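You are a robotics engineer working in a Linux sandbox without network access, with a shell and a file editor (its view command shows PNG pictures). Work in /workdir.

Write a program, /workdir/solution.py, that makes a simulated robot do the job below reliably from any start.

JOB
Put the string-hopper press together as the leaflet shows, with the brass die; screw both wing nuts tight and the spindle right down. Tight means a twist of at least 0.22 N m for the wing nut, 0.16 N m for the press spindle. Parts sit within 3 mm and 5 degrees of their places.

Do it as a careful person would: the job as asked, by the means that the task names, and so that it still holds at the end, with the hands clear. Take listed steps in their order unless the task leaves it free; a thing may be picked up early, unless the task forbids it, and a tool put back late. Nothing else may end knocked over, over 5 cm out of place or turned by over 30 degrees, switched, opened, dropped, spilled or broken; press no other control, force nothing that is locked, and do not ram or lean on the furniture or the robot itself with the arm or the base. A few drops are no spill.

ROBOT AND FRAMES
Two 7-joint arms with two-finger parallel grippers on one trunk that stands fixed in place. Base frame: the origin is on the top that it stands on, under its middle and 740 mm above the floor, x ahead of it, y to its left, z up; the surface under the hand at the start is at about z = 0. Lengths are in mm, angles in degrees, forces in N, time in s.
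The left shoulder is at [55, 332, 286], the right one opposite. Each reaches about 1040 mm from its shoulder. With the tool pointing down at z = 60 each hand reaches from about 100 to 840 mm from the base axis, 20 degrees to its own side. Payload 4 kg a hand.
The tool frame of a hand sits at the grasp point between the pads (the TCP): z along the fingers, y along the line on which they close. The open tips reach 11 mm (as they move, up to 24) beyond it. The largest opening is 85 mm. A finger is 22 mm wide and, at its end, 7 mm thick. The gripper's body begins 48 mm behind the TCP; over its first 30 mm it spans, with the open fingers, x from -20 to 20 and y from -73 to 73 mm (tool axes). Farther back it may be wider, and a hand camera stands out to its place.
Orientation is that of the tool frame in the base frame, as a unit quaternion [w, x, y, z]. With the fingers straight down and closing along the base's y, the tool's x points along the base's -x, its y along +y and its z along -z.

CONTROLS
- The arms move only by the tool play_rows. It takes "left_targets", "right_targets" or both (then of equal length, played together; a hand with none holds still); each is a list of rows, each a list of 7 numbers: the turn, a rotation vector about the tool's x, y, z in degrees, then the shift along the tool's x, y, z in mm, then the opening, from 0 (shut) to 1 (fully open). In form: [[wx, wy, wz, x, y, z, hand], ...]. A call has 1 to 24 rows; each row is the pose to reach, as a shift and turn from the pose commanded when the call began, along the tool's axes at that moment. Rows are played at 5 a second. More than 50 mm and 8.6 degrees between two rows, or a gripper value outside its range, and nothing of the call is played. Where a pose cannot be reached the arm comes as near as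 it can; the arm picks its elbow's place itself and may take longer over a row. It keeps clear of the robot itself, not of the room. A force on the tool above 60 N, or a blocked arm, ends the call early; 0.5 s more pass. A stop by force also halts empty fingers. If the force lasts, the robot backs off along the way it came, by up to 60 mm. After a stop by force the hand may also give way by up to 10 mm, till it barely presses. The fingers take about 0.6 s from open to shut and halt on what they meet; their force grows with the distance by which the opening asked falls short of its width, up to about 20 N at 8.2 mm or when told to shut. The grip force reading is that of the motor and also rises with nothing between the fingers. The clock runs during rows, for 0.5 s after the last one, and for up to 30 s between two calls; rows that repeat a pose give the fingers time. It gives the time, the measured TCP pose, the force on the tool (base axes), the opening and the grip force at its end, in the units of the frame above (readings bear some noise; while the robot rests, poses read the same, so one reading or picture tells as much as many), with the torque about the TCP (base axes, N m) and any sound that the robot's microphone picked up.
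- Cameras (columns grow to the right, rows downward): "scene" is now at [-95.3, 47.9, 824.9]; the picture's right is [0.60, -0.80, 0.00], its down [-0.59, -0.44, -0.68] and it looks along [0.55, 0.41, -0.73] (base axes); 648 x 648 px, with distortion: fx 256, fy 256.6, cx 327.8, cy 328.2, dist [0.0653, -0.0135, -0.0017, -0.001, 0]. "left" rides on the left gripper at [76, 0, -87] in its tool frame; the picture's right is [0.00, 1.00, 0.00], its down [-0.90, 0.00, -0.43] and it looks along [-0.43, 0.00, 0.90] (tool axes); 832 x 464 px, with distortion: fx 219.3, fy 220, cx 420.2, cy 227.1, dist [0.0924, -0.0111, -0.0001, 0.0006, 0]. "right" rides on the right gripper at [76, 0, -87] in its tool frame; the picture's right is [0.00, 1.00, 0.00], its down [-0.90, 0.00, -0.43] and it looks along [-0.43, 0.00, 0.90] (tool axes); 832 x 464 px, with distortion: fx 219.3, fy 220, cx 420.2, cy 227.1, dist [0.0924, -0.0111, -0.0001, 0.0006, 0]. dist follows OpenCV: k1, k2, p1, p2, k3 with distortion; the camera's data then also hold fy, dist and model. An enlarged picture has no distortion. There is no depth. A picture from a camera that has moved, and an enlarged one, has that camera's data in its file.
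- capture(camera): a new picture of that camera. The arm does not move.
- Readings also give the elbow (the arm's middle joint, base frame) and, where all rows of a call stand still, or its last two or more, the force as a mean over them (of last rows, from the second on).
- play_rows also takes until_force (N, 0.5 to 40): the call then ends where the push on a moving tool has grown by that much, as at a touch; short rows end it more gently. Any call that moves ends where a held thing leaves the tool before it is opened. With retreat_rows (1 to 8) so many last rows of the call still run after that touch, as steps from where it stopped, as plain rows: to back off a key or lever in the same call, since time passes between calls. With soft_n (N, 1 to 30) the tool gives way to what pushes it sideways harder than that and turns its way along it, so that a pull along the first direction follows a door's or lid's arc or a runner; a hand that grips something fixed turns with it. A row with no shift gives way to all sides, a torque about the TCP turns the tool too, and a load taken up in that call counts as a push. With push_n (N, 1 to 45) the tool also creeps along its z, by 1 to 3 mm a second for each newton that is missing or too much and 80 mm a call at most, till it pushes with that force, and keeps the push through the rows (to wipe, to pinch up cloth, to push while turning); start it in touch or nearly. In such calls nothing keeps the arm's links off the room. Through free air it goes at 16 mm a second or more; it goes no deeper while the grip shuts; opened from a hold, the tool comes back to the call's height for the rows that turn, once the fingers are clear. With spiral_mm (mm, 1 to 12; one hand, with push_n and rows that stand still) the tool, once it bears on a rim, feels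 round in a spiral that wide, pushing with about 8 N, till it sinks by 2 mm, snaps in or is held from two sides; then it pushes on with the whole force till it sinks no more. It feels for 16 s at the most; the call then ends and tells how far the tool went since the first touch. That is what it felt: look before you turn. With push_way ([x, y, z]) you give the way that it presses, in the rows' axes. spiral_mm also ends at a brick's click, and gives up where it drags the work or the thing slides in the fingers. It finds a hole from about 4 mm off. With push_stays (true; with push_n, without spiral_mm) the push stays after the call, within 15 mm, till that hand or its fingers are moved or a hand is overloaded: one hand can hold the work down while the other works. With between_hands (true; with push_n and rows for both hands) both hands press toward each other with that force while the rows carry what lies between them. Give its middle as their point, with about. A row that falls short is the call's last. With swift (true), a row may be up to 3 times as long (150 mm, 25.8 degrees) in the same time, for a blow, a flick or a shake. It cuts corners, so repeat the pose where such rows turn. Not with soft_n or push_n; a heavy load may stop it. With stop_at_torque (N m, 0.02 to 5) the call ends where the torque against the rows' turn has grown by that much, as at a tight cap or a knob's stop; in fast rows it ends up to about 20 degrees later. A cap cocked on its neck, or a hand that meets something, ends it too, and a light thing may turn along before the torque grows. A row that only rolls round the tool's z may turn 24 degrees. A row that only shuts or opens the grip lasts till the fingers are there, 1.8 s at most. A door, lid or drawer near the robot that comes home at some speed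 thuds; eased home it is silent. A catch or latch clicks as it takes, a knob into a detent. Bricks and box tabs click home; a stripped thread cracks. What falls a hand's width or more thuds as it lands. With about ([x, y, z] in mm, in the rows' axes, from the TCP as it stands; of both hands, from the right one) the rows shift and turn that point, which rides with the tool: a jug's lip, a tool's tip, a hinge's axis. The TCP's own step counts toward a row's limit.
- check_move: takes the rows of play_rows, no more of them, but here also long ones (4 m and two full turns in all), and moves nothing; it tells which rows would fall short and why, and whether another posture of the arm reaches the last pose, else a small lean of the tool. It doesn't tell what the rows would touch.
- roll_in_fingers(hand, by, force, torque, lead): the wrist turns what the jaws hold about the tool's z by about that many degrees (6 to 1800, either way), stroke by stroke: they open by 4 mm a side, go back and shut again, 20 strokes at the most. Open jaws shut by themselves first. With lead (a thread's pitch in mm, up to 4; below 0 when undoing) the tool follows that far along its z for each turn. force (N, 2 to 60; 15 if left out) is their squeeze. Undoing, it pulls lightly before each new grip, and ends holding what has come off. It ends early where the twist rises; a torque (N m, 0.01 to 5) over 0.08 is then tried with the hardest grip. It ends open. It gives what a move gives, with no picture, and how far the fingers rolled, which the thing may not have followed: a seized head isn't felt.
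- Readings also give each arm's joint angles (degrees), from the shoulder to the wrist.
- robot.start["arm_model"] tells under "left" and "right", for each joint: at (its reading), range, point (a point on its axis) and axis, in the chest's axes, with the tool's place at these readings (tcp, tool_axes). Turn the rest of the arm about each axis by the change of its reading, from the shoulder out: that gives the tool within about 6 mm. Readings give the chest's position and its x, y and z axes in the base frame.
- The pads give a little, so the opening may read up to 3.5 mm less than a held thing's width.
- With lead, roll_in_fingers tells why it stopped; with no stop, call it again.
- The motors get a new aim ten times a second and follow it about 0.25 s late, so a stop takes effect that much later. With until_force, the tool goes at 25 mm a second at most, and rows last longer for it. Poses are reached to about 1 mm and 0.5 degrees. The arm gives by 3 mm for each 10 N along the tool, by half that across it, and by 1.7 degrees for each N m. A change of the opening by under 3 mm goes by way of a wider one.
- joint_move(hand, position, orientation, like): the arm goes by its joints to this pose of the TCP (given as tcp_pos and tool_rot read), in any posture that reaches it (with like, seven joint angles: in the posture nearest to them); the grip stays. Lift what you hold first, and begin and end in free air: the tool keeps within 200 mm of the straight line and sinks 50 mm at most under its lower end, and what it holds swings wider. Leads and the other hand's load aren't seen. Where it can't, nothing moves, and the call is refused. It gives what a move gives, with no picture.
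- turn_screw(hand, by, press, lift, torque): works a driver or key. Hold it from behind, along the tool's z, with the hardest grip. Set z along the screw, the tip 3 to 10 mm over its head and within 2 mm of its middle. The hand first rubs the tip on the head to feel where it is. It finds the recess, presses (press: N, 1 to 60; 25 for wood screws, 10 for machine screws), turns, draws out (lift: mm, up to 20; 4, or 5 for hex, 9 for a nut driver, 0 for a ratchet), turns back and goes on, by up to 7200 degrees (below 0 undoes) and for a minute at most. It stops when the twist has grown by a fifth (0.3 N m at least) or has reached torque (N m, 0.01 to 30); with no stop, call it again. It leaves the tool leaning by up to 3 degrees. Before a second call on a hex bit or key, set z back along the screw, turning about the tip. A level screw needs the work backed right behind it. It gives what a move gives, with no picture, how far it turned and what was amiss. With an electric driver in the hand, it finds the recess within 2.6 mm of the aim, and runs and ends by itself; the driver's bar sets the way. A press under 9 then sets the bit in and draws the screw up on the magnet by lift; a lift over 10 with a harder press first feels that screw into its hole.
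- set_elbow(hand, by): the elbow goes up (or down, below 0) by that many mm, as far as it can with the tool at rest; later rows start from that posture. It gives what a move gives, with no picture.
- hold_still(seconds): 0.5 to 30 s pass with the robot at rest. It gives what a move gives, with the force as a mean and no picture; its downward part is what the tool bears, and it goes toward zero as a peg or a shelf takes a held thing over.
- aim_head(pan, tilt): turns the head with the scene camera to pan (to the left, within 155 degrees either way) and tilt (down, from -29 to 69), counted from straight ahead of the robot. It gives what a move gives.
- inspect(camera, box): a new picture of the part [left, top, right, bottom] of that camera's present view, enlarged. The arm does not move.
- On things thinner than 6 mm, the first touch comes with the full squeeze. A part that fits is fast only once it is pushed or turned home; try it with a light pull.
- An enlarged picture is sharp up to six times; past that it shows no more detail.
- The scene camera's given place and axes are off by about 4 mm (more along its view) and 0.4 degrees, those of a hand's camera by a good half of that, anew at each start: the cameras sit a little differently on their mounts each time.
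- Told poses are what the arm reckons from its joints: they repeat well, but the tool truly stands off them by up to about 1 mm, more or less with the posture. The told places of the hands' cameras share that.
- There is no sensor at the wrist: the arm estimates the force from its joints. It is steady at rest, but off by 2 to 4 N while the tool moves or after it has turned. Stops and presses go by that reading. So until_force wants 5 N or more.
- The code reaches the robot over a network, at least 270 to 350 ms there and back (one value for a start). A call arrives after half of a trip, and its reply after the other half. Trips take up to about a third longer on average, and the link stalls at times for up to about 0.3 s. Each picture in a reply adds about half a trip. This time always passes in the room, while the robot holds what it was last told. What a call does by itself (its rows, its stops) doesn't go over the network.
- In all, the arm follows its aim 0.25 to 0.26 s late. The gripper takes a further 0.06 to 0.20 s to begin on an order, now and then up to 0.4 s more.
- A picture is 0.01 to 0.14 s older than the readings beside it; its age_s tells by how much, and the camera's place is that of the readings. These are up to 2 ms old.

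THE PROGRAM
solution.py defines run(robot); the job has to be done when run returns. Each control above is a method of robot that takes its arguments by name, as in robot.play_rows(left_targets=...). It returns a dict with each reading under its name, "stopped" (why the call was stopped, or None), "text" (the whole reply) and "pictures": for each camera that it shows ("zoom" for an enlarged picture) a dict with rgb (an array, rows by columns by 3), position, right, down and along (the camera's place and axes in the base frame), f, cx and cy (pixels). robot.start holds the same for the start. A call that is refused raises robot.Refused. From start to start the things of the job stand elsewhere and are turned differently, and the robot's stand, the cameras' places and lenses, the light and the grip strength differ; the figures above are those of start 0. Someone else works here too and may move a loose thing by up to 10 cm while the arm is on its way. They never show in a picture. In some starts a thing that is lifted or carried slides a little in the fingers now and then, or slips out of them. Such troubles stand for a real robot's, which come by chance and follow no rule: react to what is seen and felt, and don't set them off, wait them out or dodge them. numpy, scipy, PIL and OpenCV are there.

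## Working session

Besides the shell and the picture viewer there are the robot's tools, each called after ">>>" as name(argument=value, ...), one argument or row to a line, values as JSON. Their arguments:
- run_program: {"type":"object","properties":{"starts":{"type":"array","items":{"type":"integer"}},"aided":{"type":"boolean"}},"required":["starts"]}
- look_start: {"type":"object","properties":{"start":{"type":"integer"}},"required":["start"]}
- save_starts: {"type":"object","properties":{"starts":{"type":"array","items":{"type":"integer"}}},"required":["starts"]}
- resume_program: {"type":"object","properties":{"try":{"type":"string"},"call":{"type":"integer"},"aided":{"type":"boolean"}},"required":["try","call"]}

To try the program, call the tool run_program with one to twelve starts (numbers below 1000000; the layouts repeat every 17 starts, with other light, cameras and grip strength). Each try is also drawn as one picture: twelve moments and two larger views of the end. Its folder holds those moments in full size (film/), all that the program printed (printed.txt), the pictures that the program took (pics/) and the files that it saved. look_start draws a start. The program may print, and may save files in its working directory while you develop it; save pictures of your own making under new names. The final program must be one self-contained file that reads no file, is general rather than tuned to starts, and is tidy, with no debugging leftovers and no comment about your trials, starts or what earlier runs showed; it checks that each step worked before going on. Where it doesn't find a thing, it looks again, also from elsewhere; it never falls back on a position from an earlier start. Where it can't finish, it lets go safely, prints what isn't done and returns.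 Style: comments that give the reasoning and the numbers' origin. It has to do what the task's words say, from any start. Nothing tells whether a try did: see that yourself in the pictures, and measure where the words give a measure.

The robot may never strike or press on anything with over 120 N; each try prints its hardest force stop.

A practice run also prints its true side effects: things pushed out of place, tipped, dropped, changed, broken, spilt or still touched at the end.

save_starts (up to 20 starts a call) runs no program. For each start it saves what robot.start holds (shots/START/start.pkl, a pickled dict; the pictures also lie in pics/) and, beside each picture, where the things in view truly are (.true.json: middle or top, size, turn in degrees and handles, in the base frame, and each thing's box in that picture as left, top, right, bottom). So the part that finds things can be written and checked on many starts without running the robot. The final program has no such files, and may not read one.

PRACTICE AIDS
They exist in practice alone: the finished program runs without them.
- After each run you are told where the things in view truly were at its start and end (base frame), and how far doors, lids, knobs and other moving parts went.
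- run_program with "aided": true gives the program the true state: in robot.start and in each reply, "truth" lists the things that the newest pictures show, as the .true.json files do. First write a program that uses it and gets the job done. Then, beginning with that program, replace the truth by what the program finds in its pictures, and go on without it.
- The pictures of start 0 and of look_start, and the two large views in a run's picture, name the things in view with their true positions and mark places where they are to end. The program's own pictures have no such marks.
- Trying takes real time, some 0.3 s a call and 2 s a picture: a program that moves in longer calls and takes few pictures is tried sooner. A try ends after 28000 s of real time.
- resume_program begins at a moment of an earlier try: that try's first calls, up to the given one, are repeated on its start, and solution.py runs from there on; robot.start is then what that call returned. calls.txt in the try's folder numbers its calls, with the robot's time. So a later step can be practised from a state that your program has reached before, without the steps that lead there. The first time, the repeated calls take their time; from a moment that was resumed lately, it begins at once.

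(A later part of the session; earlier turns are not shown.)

View /workdir/pics/m.png

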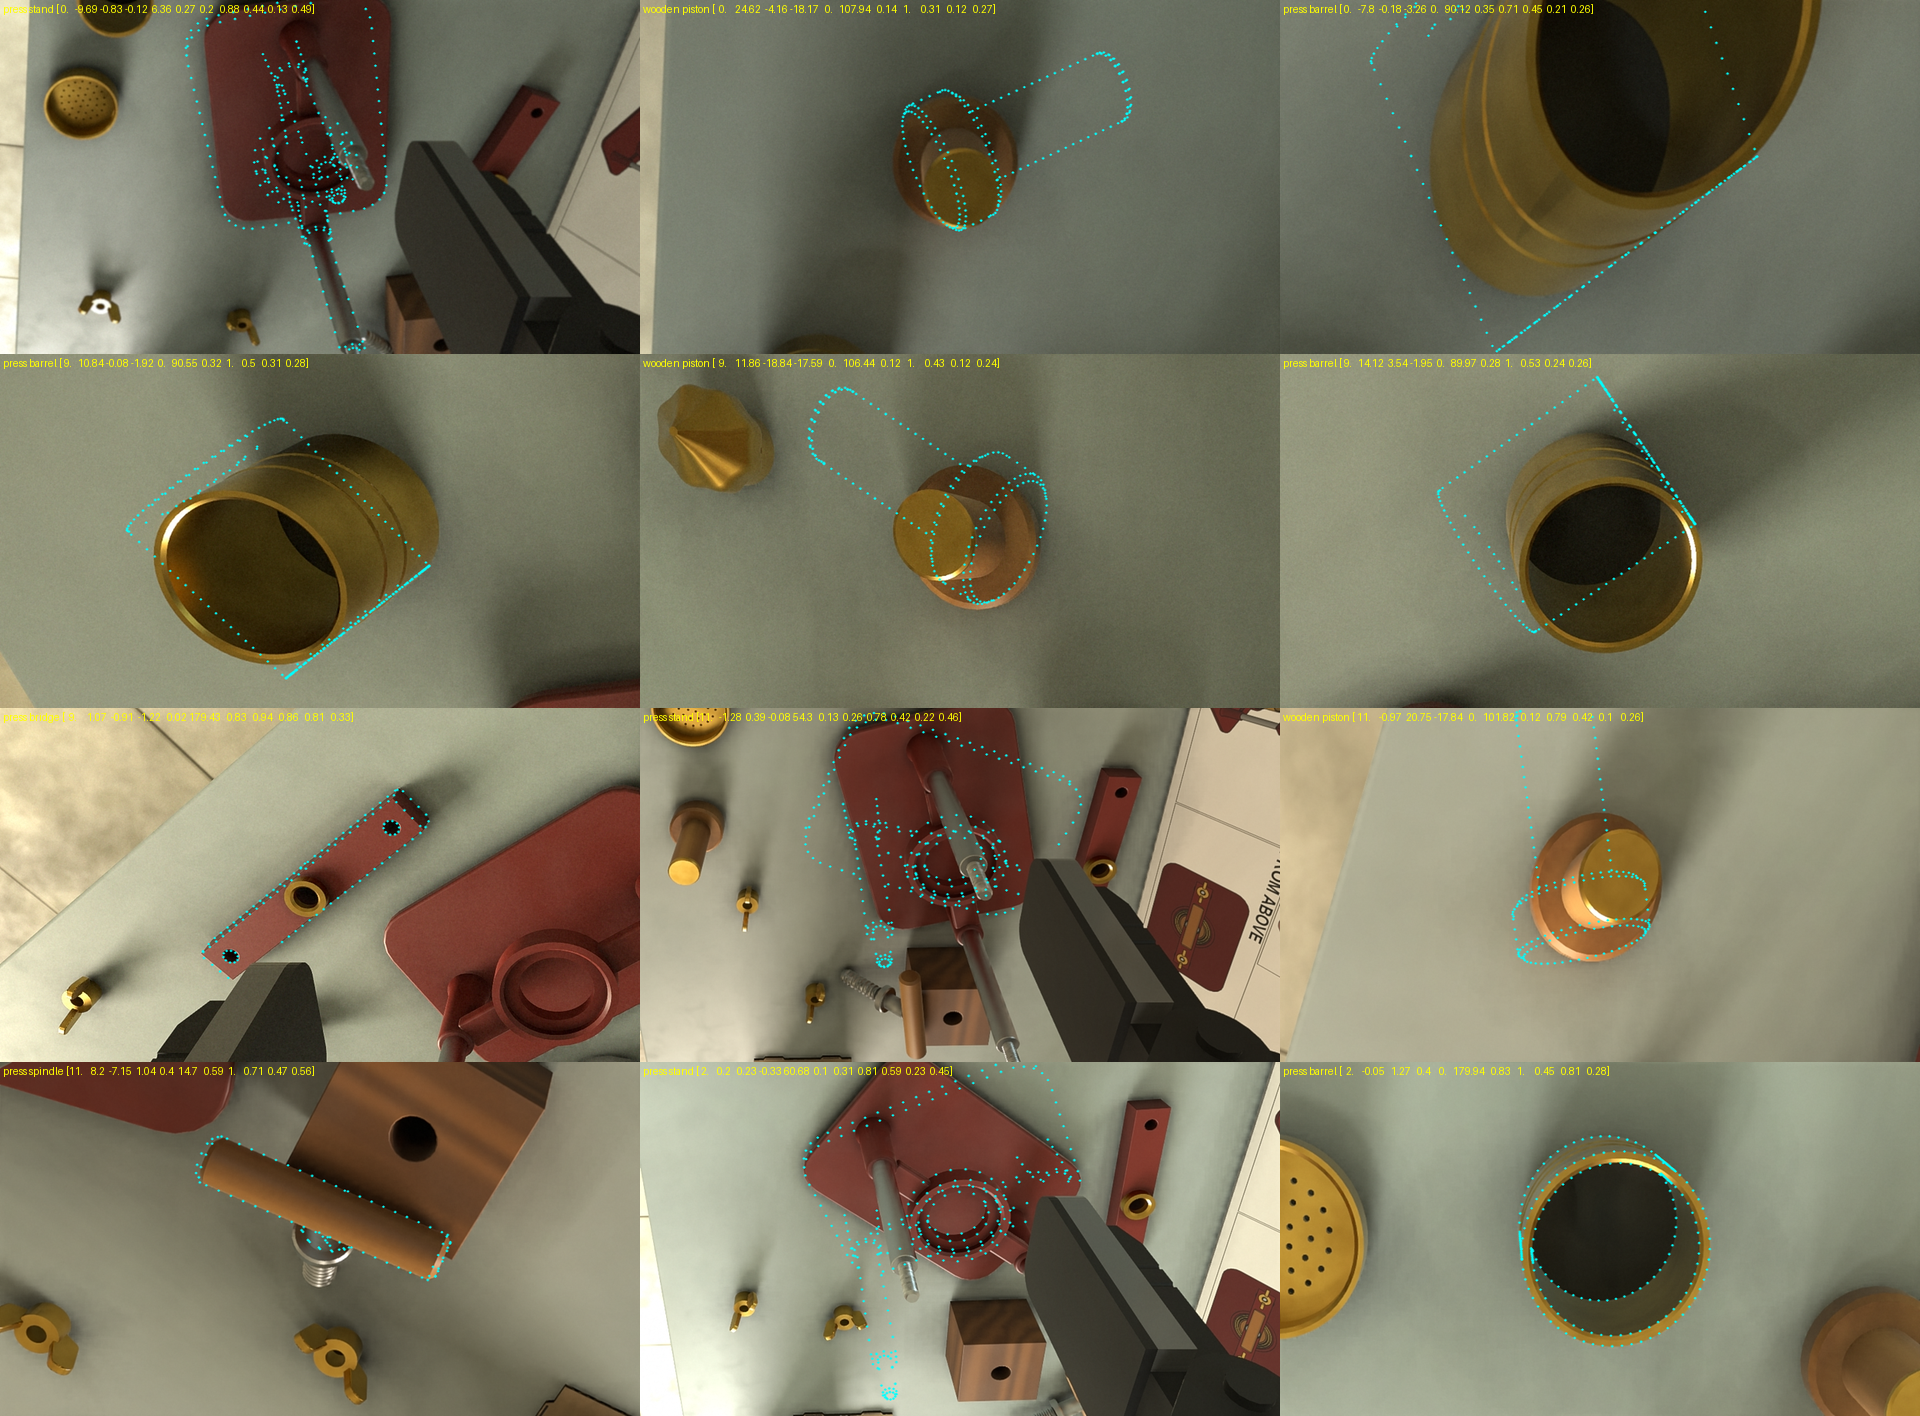

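```bash
cd /workdir && ls && ls src dev && wc -l src/*.py && cat src/a_geometry.py src/b_solids.py
```

```text
dev
lay.py
pics
runs
shots
solution.py
src
start0
dev:
ba.py
ba1.pkl
ba2.pkl
collect.py
data.py
logm.py
m1.py
m2.py
m3.py
m4.py
m5.py
m6.py
m7.py
meas.py
mont.py
mounts.pkl
v1.py
v2.py
v3.py
v4.py
v5.py
x1.py
x10.py
x11.py
x12.py
x13.py
x2.py
x3.py
x4.py
x5.py
x6.py
x7.py
x8.py
x9.py
xlib.py
y1.py

src:
a_geometry.py
b_solids.py
c_parts.py
d_views.py
e_finding.py
f_arm.py
   74 src/a_geometry.py
  174 src/b_solids.py
   69 src/c_parts.py
   97 src/d_views.py
  143 src/e_finding.py
  133 src/f_arm.py
  690 total
import itertools
from collections import namedtuple
from functools import cache, cached_property

import cv2
import numpy as np
from scipy.spatial import KDTree
from scipy.spatial.transform import Rotation

# ---------------------------------------------------------------------------------------------
# Poses: 4 x 4 matrices. Lengths in mm, angles in degrees.
# ---------------------------------------------------------------------------------------------

X, Y, Z = np.eye(3)


def shift(x=0.0, y=0.0, z=0.0):
    pose = np.eye(4)
    pose[:3, 3] = x, y, z
    return pose


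def turn(x=0.0, y=0.0, z=0.0):
    """The pose that turns by this rotation vector."""
    pose = np.eye(4)
    pose[:3, :3] = cv2.Rodrigues(np.radians([x, y, z]))[0]
    return pose


def turn_of(pose):
    """The rotation vector of a pose, or of each in a stack of poses."""
    return np.degrees(Rotation.from_matrix(pose[..., :3, :3]).as_rotvec())


def inverse(pose):
    return np.linalg.inv(pose)


def place_of(pose):
    return pose[..., :3, 3]


def apply(pose, points):
    return np.asarray(points, float) @ pose[:3, :3].T + pose[:3, 3]


def length(vectors):
    return np.linalg.norm(vectors, axis=-1)


def unit(vectors):
    return vectors / np.maximum(length(vectors), 1e-9)[..., None]


def heading(vector):
    return np.degrees(np.arctan2(vector[1], vector[0]))


def wrapped(angle, period=360.0):
    return (angle + period / 2) % period - period / 2


def angle_between(a, b):
    return np.degrees(np.arccos(np.clip(unit(a) @ unit(b), -1, 1)))


def turned_about(point, rotation, pose):
    """The pose after a turn (in base axes) about a point."""
    return shift(*point) @ rotation @ shift(*-np.asarray(point)) @ pose


def swing(a, b):
    """The smallest turn that takes direction a to direction b."""
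    return turn(*unit(np.cross(a, b)) * angle_between(a, b))


# ---------------------------------------------------------------------------------------------
# Solids. One description of a thing serves for finding it in pictures and for keeping clear of it.
# ---------------------------------------------------------------------------------------------


class Section:
    """A plane figure, with a table of signed distances to its border (below 0 inside)."""

    def __init__(self, corners):
        self.corners = np.array(corners, float)
        self.cell = max(0.1, np.ptp(self.corners, axis=0).max() / 500)
        self.low = self.corners.min(0) - 60 * self.cell
        self.size = (np.ptp(self.corners, axis=0) / self.cell).astype(int) + 121
        inside = np.zeros(self.size[::-1], np.uint8)
        cv2.fillPoly(inside, [np.round((self.corners - self.low) / self.cell).astype(np.int32)], 1)
        self.table = self.cell * (cv2.distanceTransform(1 - inside, cv2.DIST_L2, 5)
                                  - cv2.distanceTransform(inside, cv2.DIST_L2, 5) + inside)

    def distance(self, a, b):
        a, b = (a - self.low[0]) / self.cell, (b - self.low[1]) / self.cell
        column, row = np.clip(a, 0, self.size[0] - 1), np.clip(b, 0, self.size[1] - 1)
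        return (self.table[(row + 0.5).astype(int), (column + 0.5).astype(int)]
                + self.cell * np.sqrt((a - column) ** 2 + (b - row) ** 2))


def along_line(a, b, step):
    """Points spread over a line, each with the line's direction (N x 6)."""
    count = max(1, int(length(b - a) / step + 0.37))
    share = (np.arange(count)[:, None] + 0.5) / count
    return np.hstack([a + share * (b - a), np.tile(unit(b - a), (count, 1))])


def along_circle(radius, z, step):
    count = max(10, int(2 * np.pi * radius / step))
    angle = np.arange(count) * 2 * np.pi / count
    c, s = np.cos(angle), np.sin(angle)
    return np.stack([radius * c, radius * s, np.full(count, z), -s, c, 0 * c], 1)


class Turned:
    """A body of revolution about its z; the profile is a closed line of (radius, z)."""

    def __init__(self, material, profile, pose=np.eye(4)):
        self.material, self.pose, self.profile = material, pose, np.array(profile, float)
        solid = self.profile[:, 0].min() == 0
        mirrored = self.profile[::-1] * [-1, 1]
        self.section = Section(np.vstack([self.profile, mirrored]) if solid else self.profile)

    def distance(self, p):
        return self.section.distance(np.sqrt(p[..., 0] ** 2 + p[..., 1] ** 2), p[..., 2])

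    def rims(self, step):
        return [along_circle(r, z, step) for r, z in self.profile if r > 0]

    def flanks(self, eye, step):
        """The lines along which the eye grazes the cylinders and cones."""
        lines, reach = [], np.hypot(eye[0], eye[1]) + 1e-9
        for (r0, z0), (r1, z1) in zip(self.profile, np.roll(self.profile, -1, 0)):
            if min(r0, r1) > 0 and abs(z1 - z0) > 2:
                cosine = (r0 + (r1 - r0) * (eye[2] - z0) / (z1 - z0)) / reach
                for side in (-1, 1) if abs(cosine) < 1 else ():
                    angle = np.arctan2(eye[1], eye[0]) + side * np.arccos(cosine)
                    out = np.array([np.cos(angle), np.sin(angle), 0])
                    lines.append(along_line(r0 * out + z0 * Z, r1 * out + z1 * Z, step))
        return lines

    def skin(self, step):
        rings = np.vstack([along_line(a, b, step)[:, :2]
                           for a, b in zip(self.profile, np.roll(self.profile, -1, 0))])
        return np.vstack([along_circle(r, z, step)[:, :3] for r, z in rings if r > 0])


class Slab:
    """A plane figure in x and y, drawn out from z0 to z1."""

    def __init__(self, material, corners, z0, z1, pose=np.eye(4)):
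        self.material, self.pose, self.z0, self.z1 = material, pose, z0, z1
        self.section = Section(corners)
        flat = np.pad(self.section.corners, ((0, 0), (0, 1)))
        self.sides = list(zip(flat, np.roll(flat, -1, 0)))

    def distance(self, p):
        across = self.section.distance(p[..., 0], p[..., 1])
        along = np.maximum(self.z0 - p[..., 2], p[..., 2] - self.z1)
        return (np.sqrt(np.maximum(across, 0) ** 2 + np.maximum(along, 0) ** 2)
                + np.minimum(np.maximum(across, along), 0))

    def rims(self, step):
        lines = [along_line(a + z * Z, b + z * Z, step)
                 for a, b in self.sides for z in (self.z0, self.z1)]
        for (a, b), (_, c) in zip(self.sides, self.sides[1:] + self.sides[:1]):
            if angle_between(b - a, c - b) > 60:  # gentler corners only stand for a curve
                lines.append(along_line(b + self.z0 * Z, b + self.z1 * Z, step))
        return lines

    def flanks(self, eye, step):
        return []

    def skin(self, step):
        low, high = self.section.corners.min(0), self.section.corners.max(0)
        x, y = np.meshgrid(*(along_line(low[[i]], high[[i]], step)[:, 0] for i in (0, 1)))
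        face = np.stack([x, y, 0 * x], -1)[self.section.distance(x, y) < 0]
        border = np.vstack([along_line(a, b, step)[:, :3] for a, b in self.sides])
        levels = along_line(self.z0 * Z, self.z1 * Z, step)[:, :3]
        return np.vstack([face + self.z0 * Z, face + self.z1 * Z] + [border + z for z in levels])


def rectangle(x0, x1, y0, y1, radius=0):
    if not radius:
        return [(x0, y0), (x1, y0), (x1, y1), (x0, y1)]
    middles = rectangle(x0 + radius, x1 - radius, y0 + radius, y1 - radius)
    return [(x + radius * np.cos(a), y + radius * np.sin(a)) for k, (x, y) in enumerate(middles)
            for a in np.radians(180 + 90 * k + np.linspace(0, 90, 6))]


class Shape:
    """A rigid thing made of solids. period: the least turn about its z that leaves it as it
    was, 0 if it is round."""

    def __init__(self, name, solids, period=180):
        self.name, self.solids, self.period = name, solids, period
        self.into = [inverse(solid.pose) for solid in solids]
        self.rim_points = {}
        corners = self.rims(4.0)[:, :3]
        self.middle = (corners.min(0) + corners.max(0)) / 2
        self.radius = length(corners - self.middle).max()
        self.step = max(1.5, self.radius / 14)  # some hundred points for a thing of any size
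        skins = [apply(solid.pose, solid.skin(2 * self.step)) for solid in solids]
        materials = np.concatenate([[s.material] * len(k) for s, k in zip(solids, skins)])
        bare = self.distance(np.vstack(skins)) > -0.5
        self.skin, self.materials = np.vstack(skins)[bare], materials[bare]
        self.points = np.vstack([self.skin, self.rims(2 * self.step)[:, :3]])

    def distance(self, points):
        return np.min([solid.distance(apply(into, points))
                       for solid, into in zip(self.solids, self.into)], 0)

    @staticmethod
    def gathered(solids_and_lines):
        lines = [moved_edges(solid.pose, line) for solid, some in solids_and_lines for line in some]
        return np.vstack(lines + [np.zeros((0, 6))])

    def rims(self, step):
        if step not in self.rim_points:
            self.rim_points[step] = self.gathered((s, s.rims(step)) for s in self.solids)
        return self.rim_points[step]

    def edges(self, eye):
        """All points, with directions, where a picture taken from the eye may show an edge."""
        flanks = self.gathered((solid, solid.flanks(apply(into, eye), self.step))
                               for solid, into in zip(self.solids, self.into))
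        return np.vstack([self.rims(self.step), flanks])

    def hides(self, points, eye, margin=-0.25):
        """Whether the shape, grown by the margin, stands between the eye and each point."""
        rays = unit(eye - points)
        nearest = np.sum((self.middle - points) * rays, 1)
        gone = np.maximum(nearest - self.radius - abs(margin), 0.0)
        end = np.minimum(nearest + self.radius + abs(margin), length(eye - points))
        hidden = np.zeros(len(points), bool)
        miss = length(points + nearest[:, None] * rays - self.middle)
        going = np.flatnonzero((miss < self.radius + abs(margin)) & (gone < end))
        while len(going):
            free = self.distance(points[going] + gone[going, None] * rays[going]) - margin
            hidden[going] = free < 0
            gone[going] += np.maximum(free, np.minimum(0.6 + 0.3 * gone[going], 2 * self.step))
            going = going[(free >= 0) & (gone[going] < end[going])]
        return hidden


def moved_edges(pose, edges):
    return np.hstack([apply(pose, edges[:, :3]), edges[:, 3:] @ pose[:3, :3].T])
```

```bash
cd /workdir && cat src/c_parts.py src/d_views.py src/e_finding.py
```

```text
# ---------------------------------------------------------------------------------------------
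# The press and the gripper, as measured in enlarged pictures. z runs up from each part's foot.
# ---------------------------------------------------------------------------------------------

STUD = 72.0  # from the middle of the press to each stud
BOTH_SIDES = (np.eye(4), turn(z=180))

STAND = Shape("stand", [
    Slab("red", rectangle(-100, 100, -70, 70, 25), 0, 13.5),
    Turned("red", [(22, 58), (36, 58), (36, 72), (31.6, 72), (29.6, 70), (29.6, 66), (22, 66)]),
    *(solid for side in BOTH_SIDES for solid in (
        Slab("red", rectangle(34, 64, -10, 10), 59, 65, side),
        Turned("red", [(0, 13), (13.5, 13), (11, 66.5), (9.5, 68), (0, 68)], side @ shift(STUD)),
        Turned("steel", [(0, 67), (7.5, 67), (7.5, 169), (4, 169), (4, 192.3), (3, 194), (0, 194)],
               side @ shift(STUD))))])
DIE = Shape("brass die", [
    Turned("brass", [(0, 0), (27.8, 0), (29, 1.2), (29, 16), (27.35, 16), (26.1, 14.85),
                     (26.1, 3), (0, 3)])], period=0)
BARREL = Shape("barrel", [
    Turned("brass", [(22.6, 0), (25.5, 0), (25.5, 56), (23.8, 56), (22.6, 54.9)])], period=0)
PISTON = Shape("piston", [
    Turned("wood", [(0, 0), (20.5, 0), (22, 1.5), (22, 14), (20, 16), (12, 16), (12, 70), (0, 70)]),
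    Turned("brass", [(0, 70), (12, 70), (12, 71), (11, 72), (0, 72)])], period=0)
BRIDGE = Shape("bridge", [
    Slab("red", rectangle(-86, 86, -13, 13), 0, 16),
    Turned("brass", [(7.4, 15.9), (12.5, 15.9), (12.5, 22), (9.2, 22), (7.4, 20.2)]),
    *(Turned("red", [(0, 0), (4.6, 0), (4.6, 16), (0, 16)], side @ shift(STUD))  # the holes' rims
      for side in BOTH_SIDES)])
NUT = Shape("wing nut", [
    Turned("brass", [(4.3, 0), (9.5, 0), (9.5, 12), (4.3, 12)]),
    *(Slab("brass", rectangle(-5.1, 5.1, -10.5, 10.5, 4.8), -1.95, 1.95,
           side @ shift(13.85, 0, 14.45) @ turn(y=18) @ turn(x=90)) for side in BOTH_SIDES)])
SPINDLE = Shape("spindle", [
    Turned("steel", [(0, 0), (4.4, 0), (6.7, 3), (6.7, 48), (12, 48), (12, 53), (7, 53), (7, 81),
                     (0, 81)]),
    Turned("wood", [(0, -45), (7, -45), (9, -43), (9, 43), (7, 45), (0, 45)],
           shift(z=81) @ turn(y=90))])

# The fully open pads, each a rubber face on a plate, in the tool frame.
PAD_OUTLINE = rectangle(-11, 11, -26, 11.5)[:2] + rectangle(-11, 11, -26, 11.5, 4.7)[12:]
OPEN_PADS = Shape("pads", [Slab("black", PAD_OUTLINE, inner, outer, side @ turn(x=90))
                           for side in BOTH_SIDES for inner, outer in ((42.7, 44.25), (44.25, 49.3))])


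def tips_ahead(width):
    """How far the finger tips reach beyond the TCP: the fingers swing on links of 57 mm."""
    return np.sqrt(57.15 ** 2 - (width / 2 - 5.4) ** 2) - 31.9


def hand_boxes(width):
    """Boxes round the hand (lowest and highest corner, tool frame); the two pads come first,
    then the rest of the fingers, the body, and last what lies behind the camera."""
    y, tip = width / 2, tips_ahead(width)
    finger = [((-11, y, tip - 37.5), (11, y + 7, tip)),
              ((-8, y + 7, tip - 42), (8, y + 14.5, tip - 6)),
              ((-20, y - 10, -50), (20, y + 33, tip - 39)),
              ((-15, y, tip - 68), (15, y + 37, tip - 44))]
    fingers = [np.sort(np.array(box) * [1, side, 1], axis=0) for box in finger for side in (1, -1)]
    return np.array(fingers + [
        ((-20, -max(62, y + 33), -98), (20, max(62, y + 33), -46)),
        ((-48, -48, -360), (48, 48, -96)), ((-56, -30, -120), (-30, 30, -82)),
        ((38, -14, -125), (97, 14, -82)), ((38, -47, -168), (82, 47, -136))])


def corners_of(boxes):
    highest = np.array(list(itertools.product((False, True), repeat=3)))
    return np.where(highest, boxes[..., 1:, :], boxes[..., :1, :])


# ---------------------------------------------------------------------------------------------
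# Pictures.
# ---------------------------------------------------------------------------------------------

FAINT_EDGE = 0.025  # change of the tones a pixel; about three times what the grain makes


def told_camera(picture):
    pose = shift(*picture["position"])
    pose[:3, :3] = np.transpose([picture["right"], picture["down"], picture["along"]])
    return pose


def lens_of(picture):
    return np.array([[picture["f"], 0, picture["cx"]],
                     [0, picture.get("fy", picture["f"]), picture["cy"]], [0, 0, 1]])


def sampled(image, pixels):
    """The image's values at an array of pixels; 0 outside of it."""
    flat = pixels.reshape(-1, 2).astype(np.float32)
    block = np.pad(flat, ((0, -len(flat) % 256 or 256), (0, 0))).reshape(-1, 256, 2)
    values = cv2.remap(image, block, None, cv2.INTER_LINEAR).reshape(-1, *image.shape[2:])
    return values[:len(flat)].reshape(*pixels.shape[:-1], *image.shape[2:])


class View:
    """A picture freed of distortion, with its camera's pose. covers: the corners of boxes in
    front of the camera, whose part of the picture is of no use."""

    def __init__(self, picture, pose, covers=()):
        self.pose, self.eye, self.lens = pose, place_of(pose), lens_of(picture)
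        self.projection = self.lens @ inverse(pose)[:3]
        self.rgb = picture["rgb"]
        usable = np.full(self.rgb.shape[:2], 255, np.uint8)
        if "dist" in picture:
            self.rgb, usable = (cv2.undistort(image, self.lens, np.array(picture["dist"], float))
                                for image in (self.rgb, usable))
        for corners in covers:
            cv2.fillConvexPoly(usable, cv2.convexHull(self.pixels(corners).astype(np.int32)), 0)
        self.usable = cv2.erode(usable, np.ones((7, 7)), borderValue=0)

    def pixels(self, points):
        seen = apply(self.projection, points)
        return seen[..., :2] / np.maximum(seen[..., 2:], 1.0)

    def shows(self, points):
        return (sampled(self.usable, self.pixels(points)) == 255) & (
            (points - self.eye) @ self.pose[:3, 2] > 1)

    def rays(self, pixels):
        """Directions through the pixels, each one unit long along the camera's axis."""
        flat = np.concatenate([pixels, np.ones_like(pixels[..., :1])], -1)
        return flat @ np.linalg.inv(self.projection[:, :3]).T

    def mm_a_pixel(self, point):
        return (point - self.eye) @ self.pose[:3, 2] / self.lens[0, 0]

    def tones(self):
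        """Logarithms of the colours, so that a contrast counts the same in shade and light."""
        return cv2.GaussianBlur(np.log(self.rgb + np.float32(8)), (0, 0), 0.9)

    @cached_property
    def slopes(self):
        """The products xx, xy and yy of the picture's gradient, summed over the colours."""
        tones, total = self.tones(), np.ones((1, 3))
        x, y = (cv2.Scharr(tones, -1, *order, scale=1 / 32) for order in ((1, 0), (0, 1)))
        return cv2.merge([cv2.transform(a * b, total) for a, b in ((x, x), (x, y), (y, y))])

    @cached_property
    def likeness(self):
        """How much each pixel looks like each coloured material, from 0 to 255."""
        # Between the ratios red to green and green to blue, each material lies on a ray of its
        # own that starts at the table's grey.
        red, green, blue = cv2.split(self.tones())
        strength, hue = cv2.cartToPolar(red - green + 0.01, green - blue - 0.12, angleInDegrees=True)
        coloured = 255 * np.clip((strength - 0.13) / 0.15, 0, 1)
        return {material: np.uint8(coloured * np.clip((half - abs(wrapped(hue - ray))) / 8, 0, 1))
                for material, ray, half in (("red", 5, 30), ("wood", 47, 21), ("brass", 71, 22))}

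    def edges_across(self, pixels, normals, reach):
        """The offsets and weights of the five clearest edges that run across each normal."""
        steps = np.arange(-reach - 1, reach + 2, dtype=np.float32)
        xx, xy, yy = sampled(self.slopes, pixels[:, None] + steps[:, None] * normals[:, None]).T
        x, y = np.float32(normals.T)
        across = (xx * x * x + 2 * xy * x * y + yy * y * y).T
        steep = np.sqrt(np.maximum(across, 0))
        before, here, after = steep[:, :-2], steep[:, 1:-1], steep[:, 2:]
        square = (across > 0.9 * (xx + yy).T)[:, 1:-1]  # to the normal, within 18 degrees
        weights = np.where(square & (here >= before) & (here > after),
                           here ** 2 / (here ** 2 + FAINT_EDGE ** 2), 0)
        offsets = steps[1:-1] + np.clip(
            (after - before) / (2 * np.abs(2 * here - before - after) + 1e-6), -0.5, 0.5)
        clearest = np.argpartition(-weights, 4, axis=1)[:, :5]
        return np.take_along_axis(offsets, clearest, 1), np.take_along_axis(weights, clearest, 1)


# ---------------------------------------------------------------------------------------------
# Finding a part: its colours tell roughly where it lies, its edges tell exactly.
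# ---------------------------------------------------------------------------------------------

# match: the share of the part's visible edges that the picture confirms; seen: the share of its
# edges that nothing else covers.
Sighting = namedtuple("Sighting", "pose match seen")

TRIAL_MOVES = np.vstack([np.zeros(6), np.random.default_rng(0).normal(size=(1200, 6))])


def visible_edges(shape, pose, view, others):
    """The shape's edges that the view can show, and their share of those that face it."""
    eye = apply(inverse(pose), view.eye)
    edges = shape.edges(eye)
    facing = edges = edges[~shape.hides(edges[:, :3], eye)]
    edges = edges[view.shows(apply(pose, edges[:, :3]))]
    for other, other_pose in others:
        into = inverse(other_pose)
        edges = edges[~other.hides(apply(into @ pose, edges[:, :3]), apply(into, view.eye))]
    return edges, len(edges) / max(len(facing), 1)


def best_move(effects, offsets, weights, so_far, spread, noise):
    """The move, counted in standard deviations, that lays most edges on edges of the picture.
    effects: by how many pixels each of its six parts shifts each edge. Near edges are easily
    taken for one another, so many moves are tried and the best few are followed up."""
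    def nearness(gaps, blur):
        return weights * np.exp(-0.5 * (gaps / blur) ** 2)

    trials = spread * TRIAL_MOVES
    shifts = np.float32(trials @ effects.T)
    blur = max(2 * noise, 0.2 * shifts.std())
    table = nearness(offsets - blur / 2 * np.arange(-30, 31, dtype=np.float32)[:, None, None], blur)
    rows = np.clip(shifts * (2 / blur) + 30.5, 0, 60).astype(int)
    moves = trials[np.argsort(-np.take_along_axis(table.max(2), rows, 0).sum(1))[:8]]
    worth = 30 / len(effects) / noise ** 2  # errors of neighbouring edge points go together
    for width in np.geomspace(blur, 1.5 * noise, 6):
        pulls = nearness(offsets - (moves @ effects.T)[..., None], width)
        aims = offsets[np.arange(len(offsets)), pulls.argmax(2)]
        weighed = worth * pulls.max(2)[:, None, :] * effects.T
        moves = np.linalg.solve(weighed @ effects + np.eye(6),
                                weighed @ aims[..., None] - so_far[:, None])[..., 0]
    matches = nearness(offsets - (moves @ effects.T)[..., None], 2 * noise).max(2).mean(1)
    best = np.argmax(matches - 0.003 * length(so_far + moves) ** 2)
    return moves[best], matches[best]


def fitted(shape, guess, view, doubt, others=(), frame=None):
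    """The pose near the guess at which the shape's edges lie on those in the view. doubt: the
    guess's standard deviations along and about the axes of the frame. others: shapes with their
    poses, which may cover it."""
    frame = shift(*apply(guess, shape.middle)) if frame is None else frame
    noise = np.hypot(0.4, 0.12 / view.mm_a_pixel(place_of(frame)))  # of the picture, of the model
    pose, so_far = guess, np.zeros(6)
    for spread in (1.0, 0.3, 0.05):
        edges, seen = visible_edges(shape, pose, view, others)
        if len(edges) < 20:
            return Sighting(guess, 0.0, 0.0)
        points, along = np.hsplit(moved_edges(pose, edges), 2)
        pixels = view.pixels(points)
        normals = unit(view.pixels(points + 0.1 * along) - pixels) @ [[0, 1], [-1, 0]]

        def after(move):
            return frame @ shift(*(move * doubt)[:3]) @ turn(*(move * doubt)[3:]) @ inverse(frame) @ guess

        effects = np.transpose([100 * np.sum(
            (view.pixels(apply(after(so_far + nudge), edges[:, :3])) - pixels) * normals, 1)
            for nudge in np.eye(6) / 100])
        reach = int(min(90, 5 + 4 * noise + 2.5 * spread * np.median(length(effects))))
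        move, match = best_move(effects, *view.edges_across(pixels, normals, reach),
                                so_far, spread, noise)
        so_far = so_far + move
        pose = after(so_far)
    return Sighting(pose, match, seen)


@cache
def colour_probes(shape):
    """The shape's main colour, points on that, and points with normals a little outside it."""
    colour = max(("red", "wood", "brass"), key=list(shape.materials).count)
    skin, gap = shape.skin[shape.materials == colour], 2 + shape.radius / 15
    pick = np.random.default_rng(0)
    around = pick.choice(skin, 600) + 3 * gap * unit(pick.normal(size=(600, 3)))
    around = around[shape.distance(around) > gap][:100]
    normals = unit(np.transpose([shape.distance(around + d) - shape.distance(around - d)
                                 for d in np.eye(3)]))
    return (colour, pick.permutation(skin)[:48],
            around - (shape.distance(around)[:, None] - gap) * normals, normals)


def guesses(shape, rests, view, around, reach):
    """Poses in which the shape would explain a patch of its colour, each with a score up to 1,
    the best first. rests: its poses at the origin, which are tried at all places and headings."""
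    colour, inside, outside, normals = colour_probes(shape)

    def likeness(places, points):
        seen = (np.float32(apply(view.projection, places))[:, None]
                + np.float32(points @ view.projection[:, :3].T))
        return sampled(view.likeness[colour], seen[..., :2] / seen[..., 2:]) / np.float32(255)

    step = min(3 + shape.radius / 20, reach / 6)
    line = np.arange(-reach, reach + 1, step)
    grid = np.stack(np.meshgrid(line + around[0], line + around[1], 0.0), -1).reshape(-1, 3)
    poses, scores = [np.zeros((0, 4, 4))], [np.zeros(0)]
    for rest in rests:
        middle = apply(rest, inside.mean(0))
        places = grid[view.shows(grid + middle[2] * Z)]
        places = places[likeness(places, along_circle(15, middle[2], 10)[:, :3]).max(1) > 0.5]
        headings = shape.period if abs(rest[2, 2]) > 0.999 else 360
        for angle in np.arange(0, headings or 1, 8 if shape.radius > 60 else 15):
            pose = turn(z=angle) @ shift(*-middle[:2]) @ rest
            some = places[likeness(places, apply(pose, inside[:10])).mean(1) > 0.4]
            # Of the points outside, those count that lie beside the shape as the camera sees it.
            beside = np.maximum(0.4 - np.abs(unit(view.eye - some) @ pose[:3, :3] @ normals.T), 0)
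            score = (likeness(some, apply(pose, inside)).mean(1)
                     - np.sum(beside * likeness(some, apply(pose, outside)), 1) / beside.sum(1))
            best = np.argsort(-score)[:40]
            poses.append(np.reshape([shift(*place) @ pose for place in some[best]], (-1, 4, 4)))
            scores.append(score[best])
    order = np.argsort(-np.concatenate(scores))
    return np.concatenate(poses)[order], np.concatenate(scores)[order]


def distinct(shape, poses, mm, degrees=180.0):
    """The numbers of the poses that differ from all earlier ones by so much."""
    middles, left = poses[:, :3] @ [*shape.middle, 1], np.arange(len(poses))
    while len(left):
        first = left[0]
        yield first
        alike = poses[left, :3, 2] @ poses[first, :3, 2]
        if shape.period:
            alike = np.minimum(alike, np.abs(poses[left, :3, 0] @ poses[first, :3, 0]))
        left = left[(length(middles[left] - middles[first]) > mm)
                    | (alike < np.cos(np.radians(degrees)) - 1e-6)]


def resting(shape, orientation):
    """The pose in which the shape, turned like this, touches the table under the origin."""
    x, y, _ = apply(orientation, shape.middle)
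    return shift(-x, -y, -apply(orientation, shape.points)[:, 2].min()) @ orientation
```

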